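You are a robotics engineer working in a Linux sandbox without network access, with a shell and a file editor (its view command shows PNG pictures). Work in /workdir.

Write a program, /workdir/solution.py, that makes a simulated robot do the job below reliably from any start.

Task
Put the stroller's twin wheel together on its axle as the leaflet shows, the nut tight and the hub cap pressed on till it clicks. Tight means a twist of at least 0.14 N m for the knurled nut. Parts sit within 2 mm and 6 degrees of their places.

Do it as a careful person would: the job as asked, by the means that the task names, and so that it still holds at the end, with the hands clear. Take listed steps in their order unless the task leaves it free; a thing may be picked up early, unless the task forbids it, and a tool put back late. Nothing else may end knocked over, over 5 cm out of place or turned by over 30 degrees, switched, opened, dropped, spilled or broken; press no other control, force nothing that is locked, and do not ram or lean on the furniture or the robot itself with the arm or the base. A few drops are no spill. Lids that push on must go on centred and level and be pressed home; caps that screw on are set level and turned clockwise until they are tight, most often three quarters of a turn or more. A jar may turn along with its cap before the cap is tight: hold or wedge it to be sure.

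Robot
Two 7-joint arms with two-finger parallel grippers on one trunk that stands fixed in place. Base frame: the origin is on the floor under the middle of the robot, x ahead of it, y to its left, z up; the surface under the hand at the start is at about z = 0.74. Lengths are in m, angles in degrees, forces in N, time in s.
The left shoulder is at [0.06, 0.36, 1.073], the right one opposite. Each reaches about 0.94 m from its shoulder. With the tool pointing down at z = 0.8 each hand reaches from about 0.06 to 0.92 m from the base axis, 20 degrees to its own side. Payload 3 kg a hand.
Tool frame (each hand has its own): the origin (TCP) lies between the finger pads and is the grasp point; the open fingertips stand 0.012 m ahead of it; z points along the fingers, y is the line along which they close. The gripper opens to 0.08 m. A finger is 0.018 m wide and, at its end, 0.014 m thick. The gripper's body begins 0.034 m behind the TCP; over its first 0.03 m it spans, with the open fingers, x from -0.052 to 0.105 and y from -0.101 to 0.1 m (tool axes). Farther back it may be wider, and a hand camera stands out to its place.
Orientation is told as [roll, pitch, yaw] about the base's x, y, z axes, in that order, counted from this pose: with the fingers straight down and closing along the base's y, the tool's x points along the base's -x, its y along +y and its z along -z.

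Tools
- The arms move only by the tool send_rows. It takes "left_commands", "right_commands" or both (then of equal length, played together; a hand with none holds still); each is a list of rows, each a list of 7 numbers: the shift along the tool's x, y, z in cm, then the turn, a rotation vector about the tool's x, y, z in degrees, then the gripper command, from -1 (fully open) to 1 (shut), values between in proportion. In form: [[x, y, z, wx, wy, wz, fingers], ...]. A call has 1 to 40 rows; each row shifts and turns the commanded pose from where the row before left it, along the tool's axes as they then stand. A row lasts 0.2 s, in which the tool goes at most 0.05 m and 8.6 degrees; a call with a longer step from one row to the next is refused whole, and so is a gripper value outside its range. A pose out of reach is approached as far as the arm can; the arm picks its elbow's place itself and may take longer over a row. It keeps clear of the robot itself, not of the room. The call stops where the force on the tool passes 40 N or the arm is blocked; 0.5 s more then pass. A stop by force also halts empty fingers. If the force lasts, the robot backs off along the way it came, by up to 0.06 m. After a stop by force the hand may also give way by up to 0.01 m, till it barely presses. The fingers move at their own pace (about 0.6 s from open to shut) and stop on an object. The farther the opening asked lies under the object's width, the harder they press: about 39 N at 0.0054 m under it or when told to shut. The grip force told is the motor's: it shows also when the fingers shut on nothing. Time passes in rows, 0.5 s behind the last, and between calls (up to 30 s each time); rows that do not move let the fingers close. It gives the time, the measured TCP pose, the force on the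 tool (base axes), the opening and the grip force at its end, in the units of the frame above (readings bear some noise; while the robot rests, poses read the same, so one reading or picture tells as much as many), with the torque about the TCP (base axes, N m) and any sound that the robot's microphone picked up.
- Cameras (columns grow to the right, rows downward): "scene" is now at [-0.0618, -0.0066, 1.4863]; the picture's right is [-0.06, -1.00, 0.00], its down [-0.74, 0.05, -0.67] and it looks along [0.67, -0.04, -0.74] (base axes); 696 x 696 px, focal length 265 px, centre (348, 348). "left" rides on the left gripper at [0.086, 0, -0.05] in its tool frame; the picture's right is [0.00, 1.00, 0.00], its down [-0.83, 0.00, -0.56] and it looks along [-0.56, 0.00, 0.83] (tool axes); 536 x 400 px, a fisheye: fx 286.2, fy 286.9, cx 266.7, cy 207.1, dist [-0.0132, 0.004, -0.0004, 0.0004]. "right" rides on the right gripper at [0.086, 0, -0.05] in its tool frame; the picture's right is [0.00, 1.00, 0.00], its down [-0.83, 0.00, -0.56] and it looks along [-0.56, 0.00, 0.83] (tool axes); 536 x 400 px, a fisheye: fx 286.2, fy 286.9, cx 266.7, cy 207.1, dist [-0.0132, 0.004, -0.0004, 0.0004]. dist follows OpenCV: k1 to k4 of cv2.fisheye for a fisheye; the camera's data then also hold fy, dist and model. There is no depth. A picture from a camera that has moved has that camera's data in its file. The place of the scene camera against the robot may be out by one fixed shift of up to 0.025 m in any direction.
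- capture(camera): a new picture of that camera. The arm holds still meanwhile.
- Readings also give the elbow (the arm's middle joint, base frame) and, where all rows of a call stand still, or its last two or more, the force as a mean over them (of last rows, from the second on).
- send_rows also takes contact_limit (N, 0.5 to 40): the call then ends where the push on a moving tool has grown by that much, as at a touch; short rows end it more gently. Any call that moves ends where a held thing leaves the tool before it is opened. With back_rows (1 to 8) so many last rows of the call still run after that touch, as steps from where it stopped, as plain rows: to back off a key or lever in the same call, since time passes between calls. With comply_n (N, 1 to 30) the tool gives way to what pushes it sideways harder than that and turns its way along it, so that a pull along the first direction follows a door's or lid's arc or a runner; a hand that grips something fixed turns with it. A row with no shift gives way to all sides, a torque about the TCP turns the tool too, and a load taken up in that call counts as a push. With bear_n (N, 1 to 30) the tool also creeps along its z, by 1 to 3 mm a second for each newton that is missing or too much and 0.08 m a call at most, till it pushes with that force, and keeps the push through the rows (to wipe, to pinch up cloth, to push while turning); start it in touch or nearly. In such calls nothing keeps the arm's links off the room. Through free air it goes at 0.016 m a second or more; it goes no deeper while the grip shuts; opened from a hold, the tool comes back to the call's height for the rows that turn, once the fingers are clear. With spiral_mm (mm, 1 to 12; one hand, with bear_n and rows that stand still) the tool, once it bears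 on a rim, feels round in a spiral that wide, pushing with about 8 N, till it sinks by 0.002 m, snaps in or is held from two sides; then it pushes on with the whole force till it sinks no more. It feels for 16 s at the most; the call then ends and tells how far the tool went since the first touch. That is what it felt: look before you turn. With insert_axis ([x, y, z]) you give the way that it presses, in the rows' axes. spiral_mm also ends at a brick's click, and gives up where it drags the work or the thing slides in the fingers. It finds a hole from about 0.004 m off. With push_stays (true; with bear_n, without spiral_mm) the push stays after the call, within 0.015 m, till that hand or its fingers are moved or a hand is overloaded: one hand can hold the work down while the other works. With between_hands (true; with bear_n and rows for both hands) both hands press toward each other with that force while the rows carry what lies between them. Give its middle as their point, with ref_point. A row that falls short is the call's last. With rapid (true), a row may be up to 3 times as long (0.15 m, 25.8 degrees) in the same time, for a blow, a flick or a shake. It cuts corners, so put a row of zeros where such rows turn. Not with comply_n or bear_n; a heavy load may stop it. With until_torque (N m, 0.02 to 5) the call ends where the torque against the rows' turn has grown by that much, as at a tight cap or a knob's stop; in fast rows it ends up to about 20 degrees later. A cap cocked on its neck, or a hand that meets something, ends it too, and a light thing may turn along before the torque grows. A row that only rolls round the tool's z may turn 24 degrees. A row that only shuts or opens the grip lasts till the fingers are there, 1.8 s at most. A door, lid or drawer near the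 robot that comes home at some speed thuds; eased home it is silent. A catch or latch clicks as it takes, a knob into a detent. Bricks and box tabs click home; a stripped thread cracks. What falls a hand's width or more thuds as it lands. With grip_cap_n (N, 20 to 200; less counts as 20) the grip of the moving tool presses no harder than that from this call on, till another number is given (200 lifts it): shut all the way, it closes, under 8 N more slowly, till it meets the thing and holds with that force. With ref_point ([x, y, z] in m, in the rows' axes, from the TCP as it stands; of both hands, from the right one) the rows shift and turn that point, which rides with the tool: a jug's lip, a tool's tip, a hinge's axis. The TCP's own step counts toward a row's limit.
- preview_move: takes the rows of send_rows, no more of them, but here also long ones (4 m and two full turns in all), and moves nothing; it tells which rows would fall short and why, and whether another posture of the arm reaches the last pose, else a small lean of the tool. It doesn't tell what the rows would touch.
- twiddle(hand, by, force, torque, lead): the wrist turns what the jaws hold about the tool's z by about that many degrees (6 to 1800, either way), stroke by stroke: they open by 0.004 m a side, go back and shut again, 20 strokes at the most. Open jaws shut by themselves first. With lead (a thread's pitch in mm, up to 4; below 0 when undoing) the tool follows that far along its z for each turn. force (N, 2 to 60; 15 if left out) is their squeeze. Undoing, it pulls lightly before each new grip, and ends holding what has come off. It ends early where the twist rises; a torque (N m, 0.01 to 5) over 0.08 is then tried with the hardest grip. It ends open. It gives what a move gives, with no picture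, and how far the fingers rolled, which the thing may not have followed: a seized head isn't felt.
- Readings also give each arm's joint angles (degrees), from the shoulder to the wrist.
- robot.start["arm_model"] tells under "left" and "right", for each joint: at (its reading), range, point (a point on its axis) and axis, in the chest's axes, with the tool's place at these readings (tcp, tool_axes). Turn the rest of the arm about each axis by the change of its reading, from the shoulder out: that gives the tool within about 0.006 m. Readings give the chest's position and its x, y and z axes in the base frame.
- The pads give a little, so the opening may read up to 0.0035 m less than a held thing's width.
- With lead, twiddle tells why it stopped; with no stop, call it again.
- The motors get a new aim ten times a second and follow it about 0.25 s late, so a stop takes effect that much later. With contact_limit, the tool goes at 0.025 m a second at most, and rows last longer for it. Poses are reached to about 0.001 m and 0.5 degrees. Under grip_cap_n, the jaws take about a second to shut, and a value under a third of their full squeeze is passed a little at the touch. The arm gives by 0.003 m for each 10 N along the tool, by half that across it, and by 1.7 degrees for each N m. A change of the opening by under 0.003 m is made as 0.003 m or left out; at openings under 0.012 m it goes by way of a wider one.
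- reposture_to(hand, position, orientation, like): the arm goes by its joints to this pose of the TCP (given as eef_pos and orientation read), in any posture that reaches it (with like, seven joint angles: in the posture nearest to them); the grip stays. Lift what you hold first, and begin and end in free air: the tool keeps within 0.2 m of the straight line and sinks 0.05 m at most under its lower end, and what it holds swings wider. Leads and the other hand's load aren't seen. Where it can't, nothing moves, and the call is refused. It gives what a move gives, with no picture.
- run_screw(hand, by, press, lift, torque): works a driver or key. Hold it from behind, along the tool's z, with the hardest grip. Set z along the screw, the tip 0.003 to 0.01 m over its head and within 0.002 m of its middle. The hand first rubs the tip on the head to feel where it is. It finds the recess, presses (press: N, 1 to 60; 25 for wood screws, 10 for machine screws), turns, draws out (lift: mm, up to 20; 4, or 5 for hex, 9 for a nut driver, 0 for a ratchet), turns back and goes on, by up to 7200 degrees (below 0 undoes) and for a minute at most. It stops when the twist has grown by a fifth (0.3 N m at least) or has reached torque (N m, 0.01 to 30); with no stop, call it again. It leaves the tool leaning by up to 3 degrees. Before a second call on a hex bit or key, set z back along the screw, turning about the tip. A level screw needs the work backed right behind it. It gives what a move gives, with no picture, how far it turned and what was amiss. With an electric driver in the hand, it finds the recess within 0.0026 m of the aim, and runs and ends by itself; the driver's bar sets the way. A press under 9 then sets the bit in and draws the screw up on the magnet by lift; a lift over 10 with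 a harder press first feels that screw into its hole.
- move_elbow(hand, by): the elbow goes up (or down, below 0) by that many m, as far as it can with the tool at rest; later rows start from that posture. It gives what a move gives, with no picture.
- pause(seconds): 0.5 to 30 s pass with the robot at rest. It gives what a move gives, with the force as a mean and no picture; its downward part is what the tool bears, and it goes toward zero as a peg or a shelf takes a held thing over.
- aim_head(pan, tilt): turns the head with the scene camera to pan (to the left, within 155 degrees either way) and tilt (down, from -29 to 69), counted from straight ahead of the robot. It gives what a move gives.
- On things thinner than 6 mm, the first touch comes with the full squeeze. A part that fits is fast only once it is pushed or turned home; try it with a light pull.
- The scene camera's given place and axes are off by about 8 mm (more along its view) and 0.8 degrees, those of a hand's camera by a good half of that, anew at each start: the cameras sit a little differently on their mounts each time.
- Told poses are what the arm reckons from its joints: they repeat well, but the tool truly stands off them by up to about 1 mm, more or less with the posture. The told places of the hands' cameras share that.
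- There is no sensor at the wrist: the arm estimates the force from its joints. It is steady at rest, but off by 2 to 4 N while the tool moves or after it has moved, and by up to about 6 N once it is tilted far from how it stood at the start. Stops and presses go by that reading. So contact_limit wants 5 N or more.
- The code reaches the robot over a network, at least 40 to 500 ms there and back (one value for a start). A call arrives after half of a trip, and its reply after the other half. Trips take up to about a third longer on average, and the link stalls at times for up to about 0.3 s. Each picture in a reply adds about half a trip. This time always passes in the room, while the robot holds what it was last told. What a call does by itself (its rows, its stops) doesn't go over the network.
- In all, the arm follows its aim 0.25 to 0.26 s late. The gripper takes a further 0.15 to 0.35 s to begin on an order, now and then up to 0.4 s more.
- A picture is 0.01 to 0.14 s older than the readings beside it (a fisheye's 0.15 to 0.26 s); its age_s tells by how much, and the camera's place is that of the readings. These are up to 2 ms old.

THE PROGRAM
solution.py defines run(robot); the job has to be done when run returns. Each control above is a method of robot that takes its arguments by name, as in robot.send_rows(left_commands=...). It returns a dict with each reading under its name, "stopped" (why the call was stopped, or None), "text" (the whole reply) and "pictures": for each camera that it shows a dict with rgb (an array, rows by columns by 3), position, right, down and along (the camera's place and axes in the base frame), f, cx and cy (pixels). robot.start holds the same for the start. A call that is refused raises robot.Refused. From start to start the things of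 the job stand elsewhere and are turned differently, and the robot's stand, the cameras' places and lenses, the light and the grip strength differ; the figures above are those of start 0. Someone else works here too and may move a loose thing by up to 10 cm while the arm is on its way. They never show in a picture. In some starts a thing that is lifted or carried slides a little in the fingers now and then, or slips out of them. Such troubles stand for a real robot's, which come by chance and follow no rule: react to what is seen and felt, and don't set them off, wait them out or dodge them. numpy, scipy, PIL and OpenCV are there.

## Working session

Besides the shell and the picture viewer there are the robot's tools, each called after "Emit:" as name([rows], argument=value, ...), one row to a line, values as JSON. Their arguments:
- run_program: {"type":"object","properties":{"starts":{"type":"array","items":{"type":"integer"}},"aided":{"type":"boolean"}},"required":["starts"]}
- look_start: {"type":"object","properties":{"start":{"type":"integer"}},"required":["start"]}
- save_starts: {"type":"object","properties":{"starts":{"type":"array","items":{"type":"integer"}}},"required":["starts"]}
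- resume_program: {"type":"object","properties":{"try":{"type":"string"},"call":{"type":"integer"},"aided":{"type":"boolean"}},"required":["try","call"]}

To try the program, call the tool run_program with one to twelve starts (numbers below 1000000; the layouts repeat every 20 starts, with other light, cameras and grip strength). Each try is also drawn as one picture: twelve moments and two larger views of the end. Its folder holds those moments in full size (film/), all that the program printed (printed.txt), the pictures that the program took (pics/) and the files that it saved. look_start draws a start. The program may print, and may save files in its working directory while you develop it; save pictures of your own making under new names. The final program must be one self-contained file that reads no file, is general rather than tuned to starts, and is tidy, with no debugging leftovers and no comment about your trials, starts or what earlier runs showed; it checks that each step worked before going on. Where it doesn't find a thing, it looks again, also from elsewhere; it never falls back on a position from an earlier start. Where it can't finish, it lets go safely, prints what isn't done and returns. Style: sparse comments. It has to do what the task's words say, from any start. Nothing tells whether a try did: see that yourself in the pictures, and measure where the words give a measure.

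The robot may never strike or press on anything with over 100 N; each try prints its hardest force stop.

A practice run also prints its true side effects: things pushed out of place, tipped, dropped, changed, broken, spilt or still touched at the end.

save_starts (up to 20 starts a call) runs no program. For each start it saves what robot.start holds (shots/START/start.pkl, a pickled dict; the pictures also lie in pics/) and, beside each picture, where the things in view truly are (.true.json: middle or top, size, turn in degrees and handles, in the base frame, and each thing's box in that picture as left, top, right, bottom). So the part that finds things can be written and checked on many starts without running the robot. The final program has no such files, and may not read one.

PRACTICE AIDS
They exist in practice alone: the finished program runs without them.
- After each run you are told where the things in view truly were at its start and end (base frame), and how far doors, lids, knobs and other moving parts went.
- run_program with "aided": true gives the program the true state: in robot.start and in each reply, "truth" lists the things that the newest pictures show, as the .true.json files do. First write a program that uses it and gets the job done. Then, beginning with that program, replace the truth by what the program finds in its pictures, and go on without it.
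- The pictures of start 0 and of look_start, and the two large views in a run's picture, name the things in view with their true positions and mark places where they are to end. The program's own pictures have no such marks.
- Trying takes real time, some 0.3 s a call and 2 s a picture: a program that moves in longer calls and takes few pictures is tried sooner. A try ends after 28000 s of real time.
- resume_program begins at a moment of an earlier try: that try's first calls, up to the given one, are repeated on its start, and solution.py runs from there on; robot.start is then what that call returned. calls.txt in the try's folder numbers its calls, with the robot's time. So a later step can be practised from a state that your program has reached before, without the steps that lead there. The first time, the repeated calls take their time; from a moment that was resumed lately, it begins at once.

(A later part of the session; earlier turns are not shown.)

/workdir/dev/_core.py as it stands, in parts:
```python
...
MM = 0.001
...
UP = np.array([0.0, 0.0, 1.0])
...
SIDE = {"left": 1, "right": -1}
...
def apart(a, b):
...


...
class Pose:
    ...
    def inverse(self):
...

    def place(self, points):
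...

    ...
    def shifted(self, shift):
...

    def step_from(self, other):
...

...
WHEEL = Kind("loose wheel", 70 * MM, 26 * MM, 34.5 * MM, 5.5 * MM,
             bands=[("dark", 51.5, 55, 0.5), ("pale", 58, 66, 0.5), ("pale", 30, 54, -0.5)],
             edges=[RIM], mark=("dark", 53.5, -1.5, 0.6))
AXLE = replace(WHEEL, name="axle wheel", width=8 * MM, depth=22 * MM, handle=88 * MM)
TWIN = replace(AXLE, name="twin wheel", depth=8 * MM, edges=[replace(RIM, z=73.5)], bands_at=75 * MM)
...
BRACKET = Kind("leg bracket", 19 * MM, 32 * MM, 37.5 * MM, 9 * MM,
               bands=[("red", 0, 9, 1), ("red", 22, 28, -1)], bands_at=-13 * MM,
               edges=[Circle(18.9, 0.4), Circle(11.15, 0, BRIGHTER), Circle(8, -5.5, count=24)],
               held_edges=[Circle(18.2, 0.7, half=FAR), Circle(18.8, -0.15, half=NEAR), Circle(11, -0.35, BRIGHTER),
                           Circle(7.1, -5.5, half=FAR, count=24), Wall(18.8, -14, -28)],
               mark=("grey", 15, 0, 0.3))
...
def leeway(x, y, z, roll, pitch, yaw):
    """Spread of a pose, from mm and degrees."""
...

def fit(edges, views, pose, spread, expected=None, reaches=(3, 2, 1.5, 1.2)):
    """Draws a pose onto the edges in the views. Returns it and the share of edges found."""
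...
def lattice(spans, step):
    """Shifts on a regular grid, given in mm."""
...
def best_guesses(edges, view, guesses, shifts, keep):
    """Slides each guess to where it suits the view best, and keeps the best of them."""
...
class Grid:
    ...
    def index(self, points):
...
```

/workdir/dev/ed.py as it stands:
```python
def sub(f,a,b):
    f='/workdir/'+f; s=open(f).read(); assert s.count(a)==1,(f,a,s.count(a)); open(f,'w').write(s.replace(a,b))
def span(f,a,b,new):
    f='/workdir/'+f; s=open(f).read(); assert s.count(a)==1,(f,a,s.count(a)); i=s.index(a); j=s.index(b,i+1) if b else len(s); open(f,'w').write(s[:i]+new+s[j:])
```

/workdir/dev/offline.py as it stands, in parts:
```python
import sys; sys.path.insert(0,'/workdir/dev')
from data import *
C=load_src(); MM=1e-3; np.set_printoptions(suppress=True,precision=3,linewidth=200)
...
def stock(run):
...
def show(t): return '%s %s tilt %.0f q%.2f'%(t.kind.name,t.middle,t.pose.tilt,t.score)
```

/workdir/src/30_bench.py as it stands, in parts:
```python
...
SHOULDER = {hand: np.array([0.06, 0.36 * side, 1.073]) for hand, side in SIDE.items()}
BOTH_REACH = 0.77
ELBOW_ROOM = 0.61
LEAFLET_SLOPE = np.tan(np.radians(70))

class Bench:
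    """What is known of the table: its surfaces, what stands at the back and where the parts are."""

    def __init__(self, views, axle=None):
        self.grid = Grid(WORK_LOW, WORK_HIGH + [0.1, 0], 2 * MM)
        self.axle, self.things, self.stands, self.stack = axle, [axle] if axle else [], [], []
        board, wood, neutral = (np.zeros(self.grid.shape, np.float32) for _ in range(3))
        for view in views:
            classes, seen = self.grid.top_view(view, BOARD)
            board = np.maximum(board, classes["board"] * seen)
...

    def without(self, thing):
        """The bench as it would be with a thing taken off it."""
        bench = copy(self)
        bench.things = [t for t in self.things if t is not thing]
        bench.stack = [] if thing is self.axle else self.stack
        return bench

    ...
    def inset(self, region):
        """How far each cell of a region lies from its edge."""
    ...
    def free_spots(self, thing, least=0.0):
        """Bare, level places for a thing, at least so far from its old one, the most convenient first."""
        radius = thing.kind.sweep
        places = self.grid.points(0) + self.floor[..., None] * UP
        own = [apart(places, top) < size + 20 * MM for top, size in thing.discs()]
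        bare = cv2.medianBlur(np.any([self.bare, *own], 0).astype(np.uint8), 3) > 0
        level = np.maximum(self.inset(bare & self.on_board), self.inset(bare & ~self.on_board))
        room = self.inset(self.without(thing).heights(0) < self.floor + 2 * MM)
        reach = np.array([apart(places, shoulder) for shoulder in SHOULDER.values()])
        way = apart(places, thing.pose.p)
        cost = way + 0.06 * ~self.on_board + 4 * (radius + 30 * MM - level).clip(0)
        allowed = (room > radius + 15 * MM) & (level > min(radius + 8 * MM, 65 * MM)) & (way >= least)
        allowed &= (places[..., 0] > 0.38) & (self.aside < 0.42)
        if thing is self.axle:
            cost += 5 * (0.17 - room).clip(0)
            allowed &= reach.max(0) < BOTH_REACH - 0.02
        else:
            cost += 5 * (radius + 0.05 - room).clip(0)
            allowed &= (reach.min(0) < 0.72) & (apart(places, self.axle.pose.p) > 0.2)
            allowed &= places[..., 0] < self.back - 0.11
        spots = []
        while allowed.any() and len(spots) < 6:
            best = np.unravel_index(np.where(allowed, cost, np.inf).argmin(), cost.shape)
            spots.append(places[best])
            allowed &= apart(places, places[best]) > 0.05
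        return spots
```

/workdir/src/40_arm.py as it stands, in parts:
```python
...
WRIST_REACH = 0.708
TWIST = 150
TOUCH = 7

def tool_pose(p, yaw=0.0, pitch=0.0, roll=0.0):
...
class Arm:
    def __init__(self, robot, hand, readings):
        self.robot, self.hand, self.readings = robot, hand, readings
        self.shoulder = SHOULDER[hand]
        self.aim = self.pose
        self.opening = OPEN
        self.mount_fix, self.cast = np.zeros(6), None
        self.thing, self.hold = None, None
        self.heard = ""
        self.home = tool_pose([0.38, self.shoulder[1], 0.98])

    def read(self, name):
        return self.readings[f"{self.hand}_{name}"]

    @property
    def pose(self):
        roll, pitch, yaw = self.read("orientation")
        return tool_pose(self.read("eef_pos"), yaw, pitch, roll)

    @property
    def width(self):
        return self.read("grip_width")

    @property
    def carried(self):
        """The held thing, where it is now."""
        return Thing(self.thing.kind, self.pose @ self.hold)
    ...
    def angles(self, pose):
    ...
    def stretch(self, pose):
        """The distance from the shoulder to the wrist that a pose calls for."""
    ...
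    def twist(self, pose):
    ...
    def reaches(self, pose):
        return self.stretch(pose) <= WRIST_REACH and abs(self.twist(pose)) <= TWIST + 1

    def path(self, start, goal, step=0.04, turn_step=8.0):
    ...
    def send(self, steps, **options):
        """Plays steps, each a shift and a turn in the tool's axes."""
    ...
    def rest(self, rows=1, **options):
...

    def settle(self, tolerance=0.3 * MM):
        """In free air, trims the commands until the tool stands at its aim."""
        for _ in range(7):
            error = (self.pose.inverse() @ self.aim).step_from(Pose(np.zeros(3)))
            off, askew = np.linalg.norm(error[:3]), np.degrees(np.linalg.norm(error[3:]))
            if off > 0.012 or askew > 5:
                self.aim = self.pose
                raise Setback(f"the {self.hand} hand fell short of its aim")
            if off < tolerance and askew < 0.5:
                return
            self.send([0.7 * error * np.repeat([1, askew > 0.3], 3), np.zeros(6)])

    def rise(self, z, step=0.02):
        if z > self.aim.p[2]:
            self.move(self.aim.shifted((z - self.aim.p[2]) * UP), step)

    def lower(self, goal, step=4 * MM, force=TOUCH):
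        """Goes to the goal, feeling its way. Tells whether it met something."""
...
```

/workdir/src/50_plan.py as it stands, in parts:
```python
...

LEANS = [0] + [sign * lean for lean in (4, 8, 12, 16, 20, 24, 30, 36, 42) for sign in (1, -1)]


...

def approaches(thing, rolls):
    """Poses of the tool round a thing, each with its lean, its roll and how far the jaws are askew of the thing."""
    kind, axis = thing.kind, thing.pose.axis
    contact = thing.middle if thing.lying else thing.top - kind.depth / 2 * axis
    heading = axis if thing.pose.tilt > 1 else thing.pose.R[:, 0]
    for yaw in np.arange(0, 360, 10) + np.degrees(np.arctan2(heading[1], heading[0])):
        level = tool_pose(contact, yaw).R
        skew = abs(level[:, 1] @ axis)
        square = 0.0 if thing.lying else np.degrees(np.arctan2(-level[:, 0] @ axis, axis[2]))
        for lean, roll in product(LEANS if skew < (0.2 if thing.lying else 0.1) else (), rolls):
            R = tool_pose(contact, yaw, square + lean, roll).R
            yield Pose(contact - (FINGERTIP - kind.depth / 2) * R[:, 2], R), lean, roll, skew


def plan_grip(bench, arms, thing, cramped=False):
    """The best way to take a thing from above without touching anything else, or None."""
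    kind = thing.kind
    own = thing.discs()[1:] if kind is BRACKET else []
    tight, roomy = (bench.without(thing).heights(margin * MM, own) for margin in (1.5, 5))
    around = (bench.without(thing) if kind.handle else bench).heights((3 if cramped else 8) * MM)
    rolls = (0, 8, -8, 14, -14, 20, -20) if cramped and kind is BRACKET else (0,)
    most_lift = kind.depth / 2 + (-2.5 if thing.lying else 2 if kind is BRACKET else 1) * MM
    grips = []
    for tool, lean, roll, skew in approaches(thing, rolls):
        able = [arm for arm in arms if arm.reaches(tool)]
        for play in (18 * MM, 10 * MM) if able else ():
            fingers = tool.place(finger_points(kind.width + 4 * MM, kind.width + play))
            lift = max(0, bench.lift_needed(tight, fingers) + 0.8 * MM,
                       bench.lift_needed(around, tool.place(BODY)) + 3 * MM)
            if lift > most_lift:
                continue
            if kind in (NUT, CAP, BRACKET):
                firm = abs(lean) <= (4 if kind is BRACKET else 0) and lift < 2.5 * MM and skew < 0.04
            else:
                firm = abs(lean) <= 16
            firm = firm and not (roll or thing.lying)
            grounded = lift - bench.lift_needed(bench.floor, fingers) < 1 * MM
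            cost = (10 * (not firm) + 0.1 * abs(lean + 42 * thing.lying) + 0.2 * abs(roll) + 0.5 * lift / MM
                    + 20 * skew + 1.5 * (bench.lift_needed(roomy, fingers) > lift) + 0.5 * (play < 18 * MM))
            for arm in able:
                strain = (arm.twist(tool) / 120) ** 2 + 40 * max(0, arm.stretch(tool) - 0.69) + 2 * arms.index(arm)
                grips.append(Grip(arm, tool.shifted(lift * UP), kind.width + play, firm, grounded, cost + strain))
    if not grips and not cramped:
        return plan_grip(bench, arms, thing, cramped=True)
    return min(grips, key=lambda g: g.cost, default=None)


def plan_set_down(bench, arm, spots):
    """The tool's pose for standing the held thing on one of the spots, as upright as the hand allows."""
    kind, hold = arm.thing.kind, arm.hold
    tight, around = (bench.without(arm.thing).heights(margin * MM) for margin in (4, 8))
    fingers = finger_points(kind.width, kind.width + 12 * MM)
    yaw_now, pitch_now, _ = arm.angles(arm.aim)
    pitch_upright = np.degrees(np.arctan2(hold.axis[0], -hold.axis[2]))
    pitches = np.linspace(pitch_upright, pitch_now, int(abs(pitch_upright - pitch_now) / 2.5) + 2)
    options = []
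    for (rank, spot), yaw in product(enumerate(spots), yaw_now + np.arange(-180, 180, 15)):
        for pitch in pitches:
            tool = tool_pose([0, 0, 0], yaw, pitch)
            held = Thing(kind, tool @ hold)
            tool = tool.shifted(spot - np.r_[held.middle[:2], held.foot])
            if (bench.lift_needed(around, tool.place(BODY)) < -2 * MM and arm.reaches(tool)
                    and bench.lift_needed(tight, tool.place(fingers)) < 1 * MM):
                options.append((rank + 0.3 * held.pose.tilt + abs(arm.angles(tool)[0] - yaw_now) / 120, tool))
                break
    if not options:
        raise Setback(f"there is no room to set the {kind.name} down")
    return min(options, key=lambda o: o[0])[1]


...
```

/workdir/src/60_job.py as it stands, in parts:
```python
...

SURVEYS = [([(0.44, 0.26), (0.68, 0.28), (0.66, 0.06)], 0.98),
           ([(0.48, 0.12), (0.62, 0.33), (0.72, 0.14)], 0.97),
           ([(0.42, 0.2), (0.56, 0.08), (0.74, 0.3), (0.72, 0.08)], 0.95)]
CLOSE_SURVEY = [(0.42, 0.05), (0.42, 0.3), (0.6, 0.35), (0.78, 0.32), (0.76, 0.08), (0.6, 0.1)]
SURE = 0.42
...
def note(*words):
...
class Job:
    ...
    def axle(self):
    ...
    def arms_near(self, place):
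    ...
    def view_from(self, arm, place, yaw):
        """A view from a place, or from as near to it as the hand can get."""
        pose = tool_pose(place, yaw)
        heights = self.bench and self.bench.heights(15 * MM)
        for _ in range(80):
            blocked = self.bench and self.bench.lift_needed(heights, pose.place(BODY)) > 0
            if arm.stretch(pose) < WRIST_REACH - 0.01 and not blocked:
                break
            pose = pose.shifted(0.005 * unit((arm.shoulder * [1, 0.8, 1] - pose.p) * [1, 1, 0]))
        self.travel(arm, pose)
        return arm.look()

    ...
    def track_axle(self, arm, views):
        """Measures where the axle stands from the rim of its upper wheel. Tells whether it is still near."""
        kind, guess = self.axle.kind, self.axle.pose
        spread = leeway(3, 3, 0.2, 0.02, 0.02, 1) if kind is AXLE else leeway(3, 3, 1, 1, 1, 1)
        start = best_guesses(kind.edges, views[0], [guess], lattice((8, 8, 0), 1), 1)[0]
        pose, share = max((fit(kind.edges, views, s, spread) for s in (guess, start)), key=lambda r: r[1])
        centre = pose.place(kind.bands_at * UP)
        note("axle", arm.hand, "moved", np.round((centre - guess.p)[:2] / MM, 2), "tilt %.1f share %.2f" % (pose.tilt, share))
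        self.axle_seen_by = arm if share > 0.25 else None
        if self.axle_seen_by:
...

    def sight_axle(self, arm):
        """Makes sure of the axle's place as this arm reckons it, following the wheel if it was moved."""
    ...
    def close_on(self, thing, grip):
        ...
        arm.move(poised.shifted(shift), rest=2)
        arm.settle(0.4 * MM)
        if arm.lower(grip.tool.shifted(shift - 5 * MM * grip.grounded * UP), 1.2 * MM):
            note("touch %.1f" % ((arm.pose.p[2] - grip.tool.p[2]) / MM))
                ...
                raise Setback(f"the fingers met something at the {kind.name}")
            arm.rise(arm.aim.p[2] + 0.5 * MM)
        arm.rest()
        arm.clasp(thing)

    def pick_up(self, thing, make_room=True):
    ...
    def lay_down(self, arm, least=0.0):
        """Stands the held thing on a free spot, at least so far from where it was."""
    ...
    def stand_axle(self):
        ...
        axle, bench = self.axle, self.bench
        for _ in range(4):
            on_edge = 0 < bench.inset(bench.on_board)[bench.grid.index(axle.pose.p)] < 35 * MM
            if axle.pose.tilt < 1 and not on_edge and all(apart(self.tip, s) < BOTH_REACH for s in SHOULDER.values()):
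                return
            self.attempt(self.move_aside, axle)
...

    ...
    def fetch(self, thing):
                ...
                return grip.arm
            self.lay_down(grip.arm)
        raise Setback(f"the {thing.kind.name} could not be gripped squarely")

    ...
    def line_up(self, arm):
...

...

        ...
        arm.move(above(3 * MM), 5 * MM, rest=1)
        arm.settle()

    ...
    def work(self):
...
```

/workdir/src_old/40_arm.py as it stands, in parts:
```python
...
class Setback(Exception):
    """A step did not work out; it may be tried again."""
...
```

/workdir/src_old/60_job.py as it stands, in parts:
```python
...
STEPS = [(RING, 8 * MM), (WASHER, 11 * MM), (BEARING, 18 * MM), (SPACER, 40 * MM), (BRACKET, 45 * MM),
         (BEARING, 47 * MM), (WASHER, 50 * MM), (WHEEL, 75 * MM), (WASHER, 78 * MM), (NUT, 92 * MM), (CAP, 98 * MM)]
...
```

View /tmp/a.png

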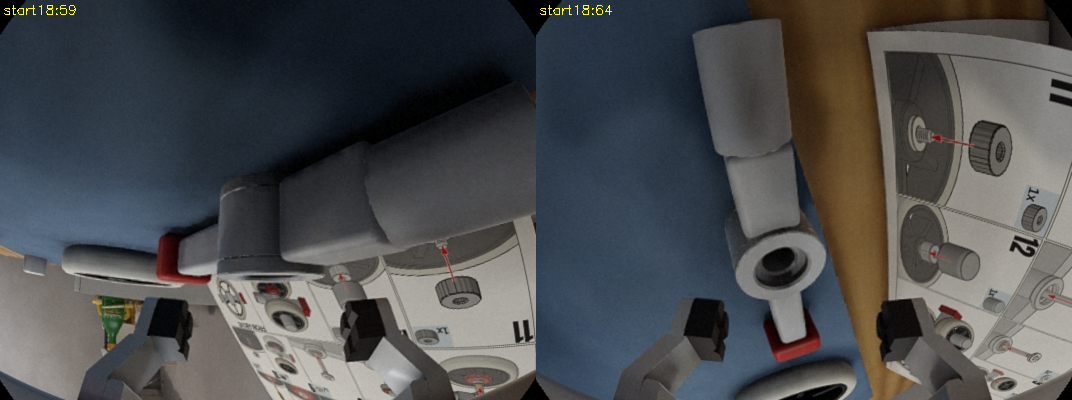

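```bash
cd /workdir && cat > /tmp/e.py <<'E'
import sys; sys.path.insert(0,'/workdir/dev')
from ed import *
J='src/60_job.py'; A='src/40_arm.py'; P='src/50_plan.py'; B='src/30_bench.py'
sub(A,'self.home = tool_pose([0.38, self.shoulder[1], 0.98])','self.home = tool_pose([0.5, 0.38 * SIDE[hand], 0.98], -90 * SIDE[hand])')
sub(A,'''        return self.stretch(pose) <= WRIST_REACH and abs(self.twist(pose)) <= TWIST + 1
''','''        return (self.stretch(pose) <= WRIST_REACH and abs(self.twist(pose)) <= TWIST + 1
                and pose.p[1] * SIDE[self.hand] > -ACROSS)
''')
sub(A,'TWIST = 150\n','ACROSS = 0.18\nTWIST = 150\n')
span(A,'    def settle(self, tolerance','    def rise(self','''    def settle(self):
        """In free air, trims the commands until the tool stands at its aim."""
        for gain in (0.8, 0.5, 0.4, 0.3, 0.3):
            error = (self.pose.inverse() @ self.aim).step_from(Pose(np.zeros(3)))
            off, askew = np.linalg.norm(error[:3] * [1, 1, 0.4]), np.degrees(np.linalg.norm(error[3:]))
            if off > 0.012 or askew > 5:
                self.aim = self.pose
                raise Setback(f"the {self.hand} hand fell short of its aim")
            if off < 0.35 * MM and askew < 0.7:
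                return
            self.send([gain * error * np.repeat([1, askew > 0.4], 3), np.zeros(6)])

''')
s=open('/workdir/'+J).read().replace('arm.settle(0.4 * MM)','arm.settle()'); open('/workdir/'+J,'w').write(s)
sub(J,'''            if arm.stretch(pose) < WRIST_REACH - 0.01 and not blocked:''','''            if arm.stretch(pose) < WRIST_REACH - 0.01 and pose.p[1] * SIDE[arm.hand] > -ACROSS and not blocked:''')
sub(J,'SURVEYS = [([(0.44, 0.26),','SURVEYS = [([(0.46, 0.26),')
sub(J,'([(0.42, 0.2), (0.56','([(0.44, 0.2), (0.56')
sub(J,'CLOSE_SURVEY = [(0.42, 0.05), (0.42, 0.3),','CLOSE_SURVEY = [(0.42, 0.05), (0.46, 0.27),')
sub(J,'''        if arm.lower(grip.tool.shifted(shift - 5 * MM * grip.grounded * UP), 1.2 * MM):''','''        if arm.lower(grip.tool.shifted(shift - 4 * MM * grip.grounded * UP), 1.2 * MM):''')
sub(J,'''            arm.rise(arm.aim.p[2] + 0.5 * MM)
        arm.rest()
''','''            arm.rise(arm.aim.p[2] + 0.5 * MM)
        arm.rise(grip.tool.p[2] - 1.5 * MM)
        arm.rest()
''')
span(J,'        kind, guess = self.axle.kind, self.axle.pose\n','        note("axle", arm.hand','''        guess, fits = self.axle.pose, []
        for kind in (AXLE, TWIN) if self.bench.next_kind is WHEEL else (self.axle.kind,):
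            spread = leeway(3, 3, 0.2, 0.02, 0.02, 1) if kind is AXLE else leeway(3, 3, 1, 1, 1, 1)
            for start in (guess, *best_guesses(kind.edges, views[0], [guess], lattice((10, 10, 0), 1), 1)):
                pose, share = fit(kind.edges, views, start, spread)
                fits.append((share, pose.place(kind.bands_at * UP)))
        share, centre = max(fits, key=lambda f: f[0])
''')
sub(J,'"tilt %.1f share %.2f" % (pose.tilt, share))','"share %.2f" % share, np.round([f[0] for f in fits], 2))')
sub(J,'''            on_edge = 0 < bench.inset(bench.on_board)[bench.grid.index(axle.pose.p)] < 35 * MM
            if axle.pose.tilt < 1 and not on_edge and all(apart(self.tip, s) < BOTH_REACH for s in SHOULDER.values()):
''','''            on_edge = 0 < bench.inset(bench.on_board)[bench.grid.index(axle.pose.p)] < 35 * MM
            if axle.pose.tilt < 1 and not on_edge and shared_room(self.tip) > 0:
''')
sub(J,'''        for _ in range(4):
            self.sight_axle(self.arms_near(thing.pose.p)[0])''','''        for least in (0, 0.03, 0.06, 0.09):
            self.sight_axle(self.arms_near(thing.pose.p)[0])''')
sub(J,'            self.lay_down(grip.arm)\n','            self.lay_down(grip.arm, least)\n')
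sub(B,'BOTH_REACH = 0.77\n','')
sub(B,'''class Bench:
''','''def shared_room(places):
    """How far places lie inside the region where both hands can work."""
    reach = np.maximum(*(apart(places, shoulder) for shoulder in SHOULDER.values()))
    return np.minimum.reduce([0.77 - reach, 0.15 - np.abs(places[..., 1]), places[..., 0] - 0.38])


class Bench:
''')
sub(B,'''    def without(self, thing):''','''    @property
    def next_kind(self):
        return STEPS[min(len(self.stack), len(STEPS) - 1)][0]

    def without(self, thing):''')
span(B,'        reach = np.array([apart(places, shoulder)','        spots = []','''        reach = np.minimum(*(apart(places, shoulder) for shoulder in SHOULDER.values()))
        way = apart(places, thing.pose.p)
        cost = way + 0.06 * ~self.on_board + 4 * (radius + 30 * MM - level).clip(0)
        allowed = (room > radius + 15 * MM) & (level > min(radius + 8 * MM, 65 * MM)) & (way >= least)
        allowed &= (places[..., 0] > 0.38) & (self.aside < 0.42)
        if thing is self.axle:
            cost += 3 * (0.17 - room).clip(0) + 3 * (0.07 - shared_room(places)).clip(0)
            allowed &= shared_room(places) > 0.02
        else:
            cost += 5 * (radius + (0.11 if thing.lying else 0.05) - room).clip(0)
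            allowed &= (reach < 0.72) & (apart(places, self.axle.pose.p) > 0.2) & (places[..., 0] < self.back - 0.11)
''')
sub(B,'len(spots) < 6:','len(spots) < (24 if thing.lying else 6):')
sub(B,'allowed &= apart(places, places[best]) > 0.05','allowed &= apart(places, places[best]) > 0.04')
sub(P,'options.append((rank + 0.3 * held.pose.tilt + abs(arm.angles(tool)[0] - yaw_now) / 120, tool))','options.append((rank + 3 * max(0, held.pose.tilt - 18) + abs(arm.angles(tool)[0] - yaw_now) / 120, tool))')
sub(P,'''LEANS = [0] + [sign * lean for lean in (4, 8, 12, 16, 20, 24, 30, 36, 42) for sign in (1, -1)]
''','''LEANS = [*range(-24, 25, 4), 30, 36, 42]
''')
sub(P,'def approaches(thing, rolls):','def approaches(thing, cramped):')
sub(P,'''    heading = axis if''','''    leans = LEANS + [-30, -36, -42] * cramped
    rolls = (0, 8, -8, 14, -14, 20, -20) if cramped and kind is BRACKET else (0,)
    heading = axis if''')
sub(P,'product(LEANS if skew','product(leans if skew')
sub(P,'''    rolls = (0, 8, -8, 14, -14, 20, -20) if cramped and kind is BRACKET else (0,)
    most_lift''','''    most_lift''')
sub(P,'approaches(thing, rolls):\n        able','approaches(thing, cramped):\n        able')
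sub(P,'''+ 20 * skew + 1.5 *''','''+ 3 * (lean < -24) + 20 * skew + 1.5 *''')
E
python3 /tmp/e.py && python3 dev/build.py; cat > dev/t_spots.py <<'E'
from offline import *
for run in sys.argv[1:]:
    try: job=stock(run)
    except Exception as e: print(run,'ERR',repr(e)); continue
    b=job.bench
    print(run,show(b.axle),'room %.3f'%C.shared_room(job.tip),[np.round(s[:2],2).tolist() for s in b.free_spots(b.axle)[:3]])
    for t in b.things:
        if t.kind is C.BRACKET:
            g=C.plan_grip(b,job.arms_near(t.pose.p),t); print('    bracket',g and (g.arm.hand,np.round(g.arm.angles(g.tool)),g.firm))
E
cd dev; export OMP_NUM_THREADS=1; python3 t_spots.py 017_start6 017_start15 017_start16 017_start18 015_start8 015_start10 015_start2 015_start11 015_start14 016_start7
```

```text
1781 lines
017_start6 axle wheel [ 0.487 -0.117  0.76 ] tilt 7 q0.00 room 0.034 [[0.61, -0.08], [0.61, -0.04], [0.64, -0.06]]
    bracket ('left', array([-34.,   0.,   0.]), True)
017_start15 axle wheel [ 0.597 -0.138  0.761] tilt 8 q0.00 room 0.012 [[0.46, -0.08], [0.45, -0.04], [0.5, -0.08]]
    bracket ('right', array([16., -4.,  0.]), True)
017_start16 axle wheel [ 0.494 -0.058  0.761] tilt 8 q0.00 room 0.092 [[0.41, -0.06], [0.44, -0.08], [0.41, -0.11]]
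    bracket ('right', array([10.,  0.,  0.]), np.False_)
017_start18 axle wheel [ 0.527 -0.019  0.759] tilt 6 q0.00 room 0.132 [[0.46, -0.02], [0.46, -0.06], [0.46, 0.02]]
    bracket ('left', array([-94.,  -4.,  14.]), False)
015_start8 axle wheel [0.581 0.07  0.759] tilt 7 q0.00 room 0.079 [[0.51, 0.08], [0.45, 0.07], [0.49, 0.05]]
    bracket ('left', array([-72., -24.,  -0.]), False)
015_start10 ERR Setback("the left camera's views of the axle wheel do not agree")
015_start2 axle wheel [ 0.718 -0.014  0.763] tilt 0 q0.00 room 0.013 [[0.7, 0.0], [0.69, -0.04], [0.69, 0.04]]
    bracket ('left', array([-62., -24.,   0.]), False)
015_start11 axle wheel [ 0.669 -0.064  0.763] tilt 0 q0.00 room 0.028 [[0.66, -0.05], [0.68, -0.01], [0.65, -0.09]]
    bracket ('left', array([-84., -24.,   0.]), False)
015_start14 axle wheel [ 0.668 -0.07   0.763] tilt 0 q0.00 room 0.025 [[0.67, -0.02], [0.67, -0.06], [0.67, 0.02]]
    bracket ('left', array([-60., -12.,   0.]), False)
016_start7 axle wheel [ 0.6   -0.04   0.763] tilt 0 q0.00 room 0.098 [[0.65, -0.08], [0.63, -0.04], [0.48, 0.07]]
    bracket ('left', array([ 40., -24.,  -0.]), False)
```

```bash
cd /workdir && ls && wc -l src/*.py solution.py && cat dev/build.py
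```

```text
dev
pics
runs
shots
solution.py
src
src_old
start0
   387 src/10_vision.py
   284 src/20_find.py
   183 src/30_bench.py
   206 src/40_arm.py
   112 src/50_plan.py
   546 src/60_job.py
  1781 solution.py
  3499 total
import glob,sys,re
src='\n\n'.join(open(f).read() for f in sorted(glob.glob('/workdir/src/[0-9]*.py')))
if len(sys.argv)>1 and sys.argv[1]=='final':
    src=re.sub(r'def note\(\*words\):\n    pass\n\n\n','',src)
    src=re.sub(r'(?m)^ *note\(.*\n','',src)
else:
    src+=open('/workdir/dev/debug_tail.py').read()
compile(src,'solution.py','exec')
open('/workdir/solution.py','w').write(src)
print(len(src.splitlines()),'lines')
```

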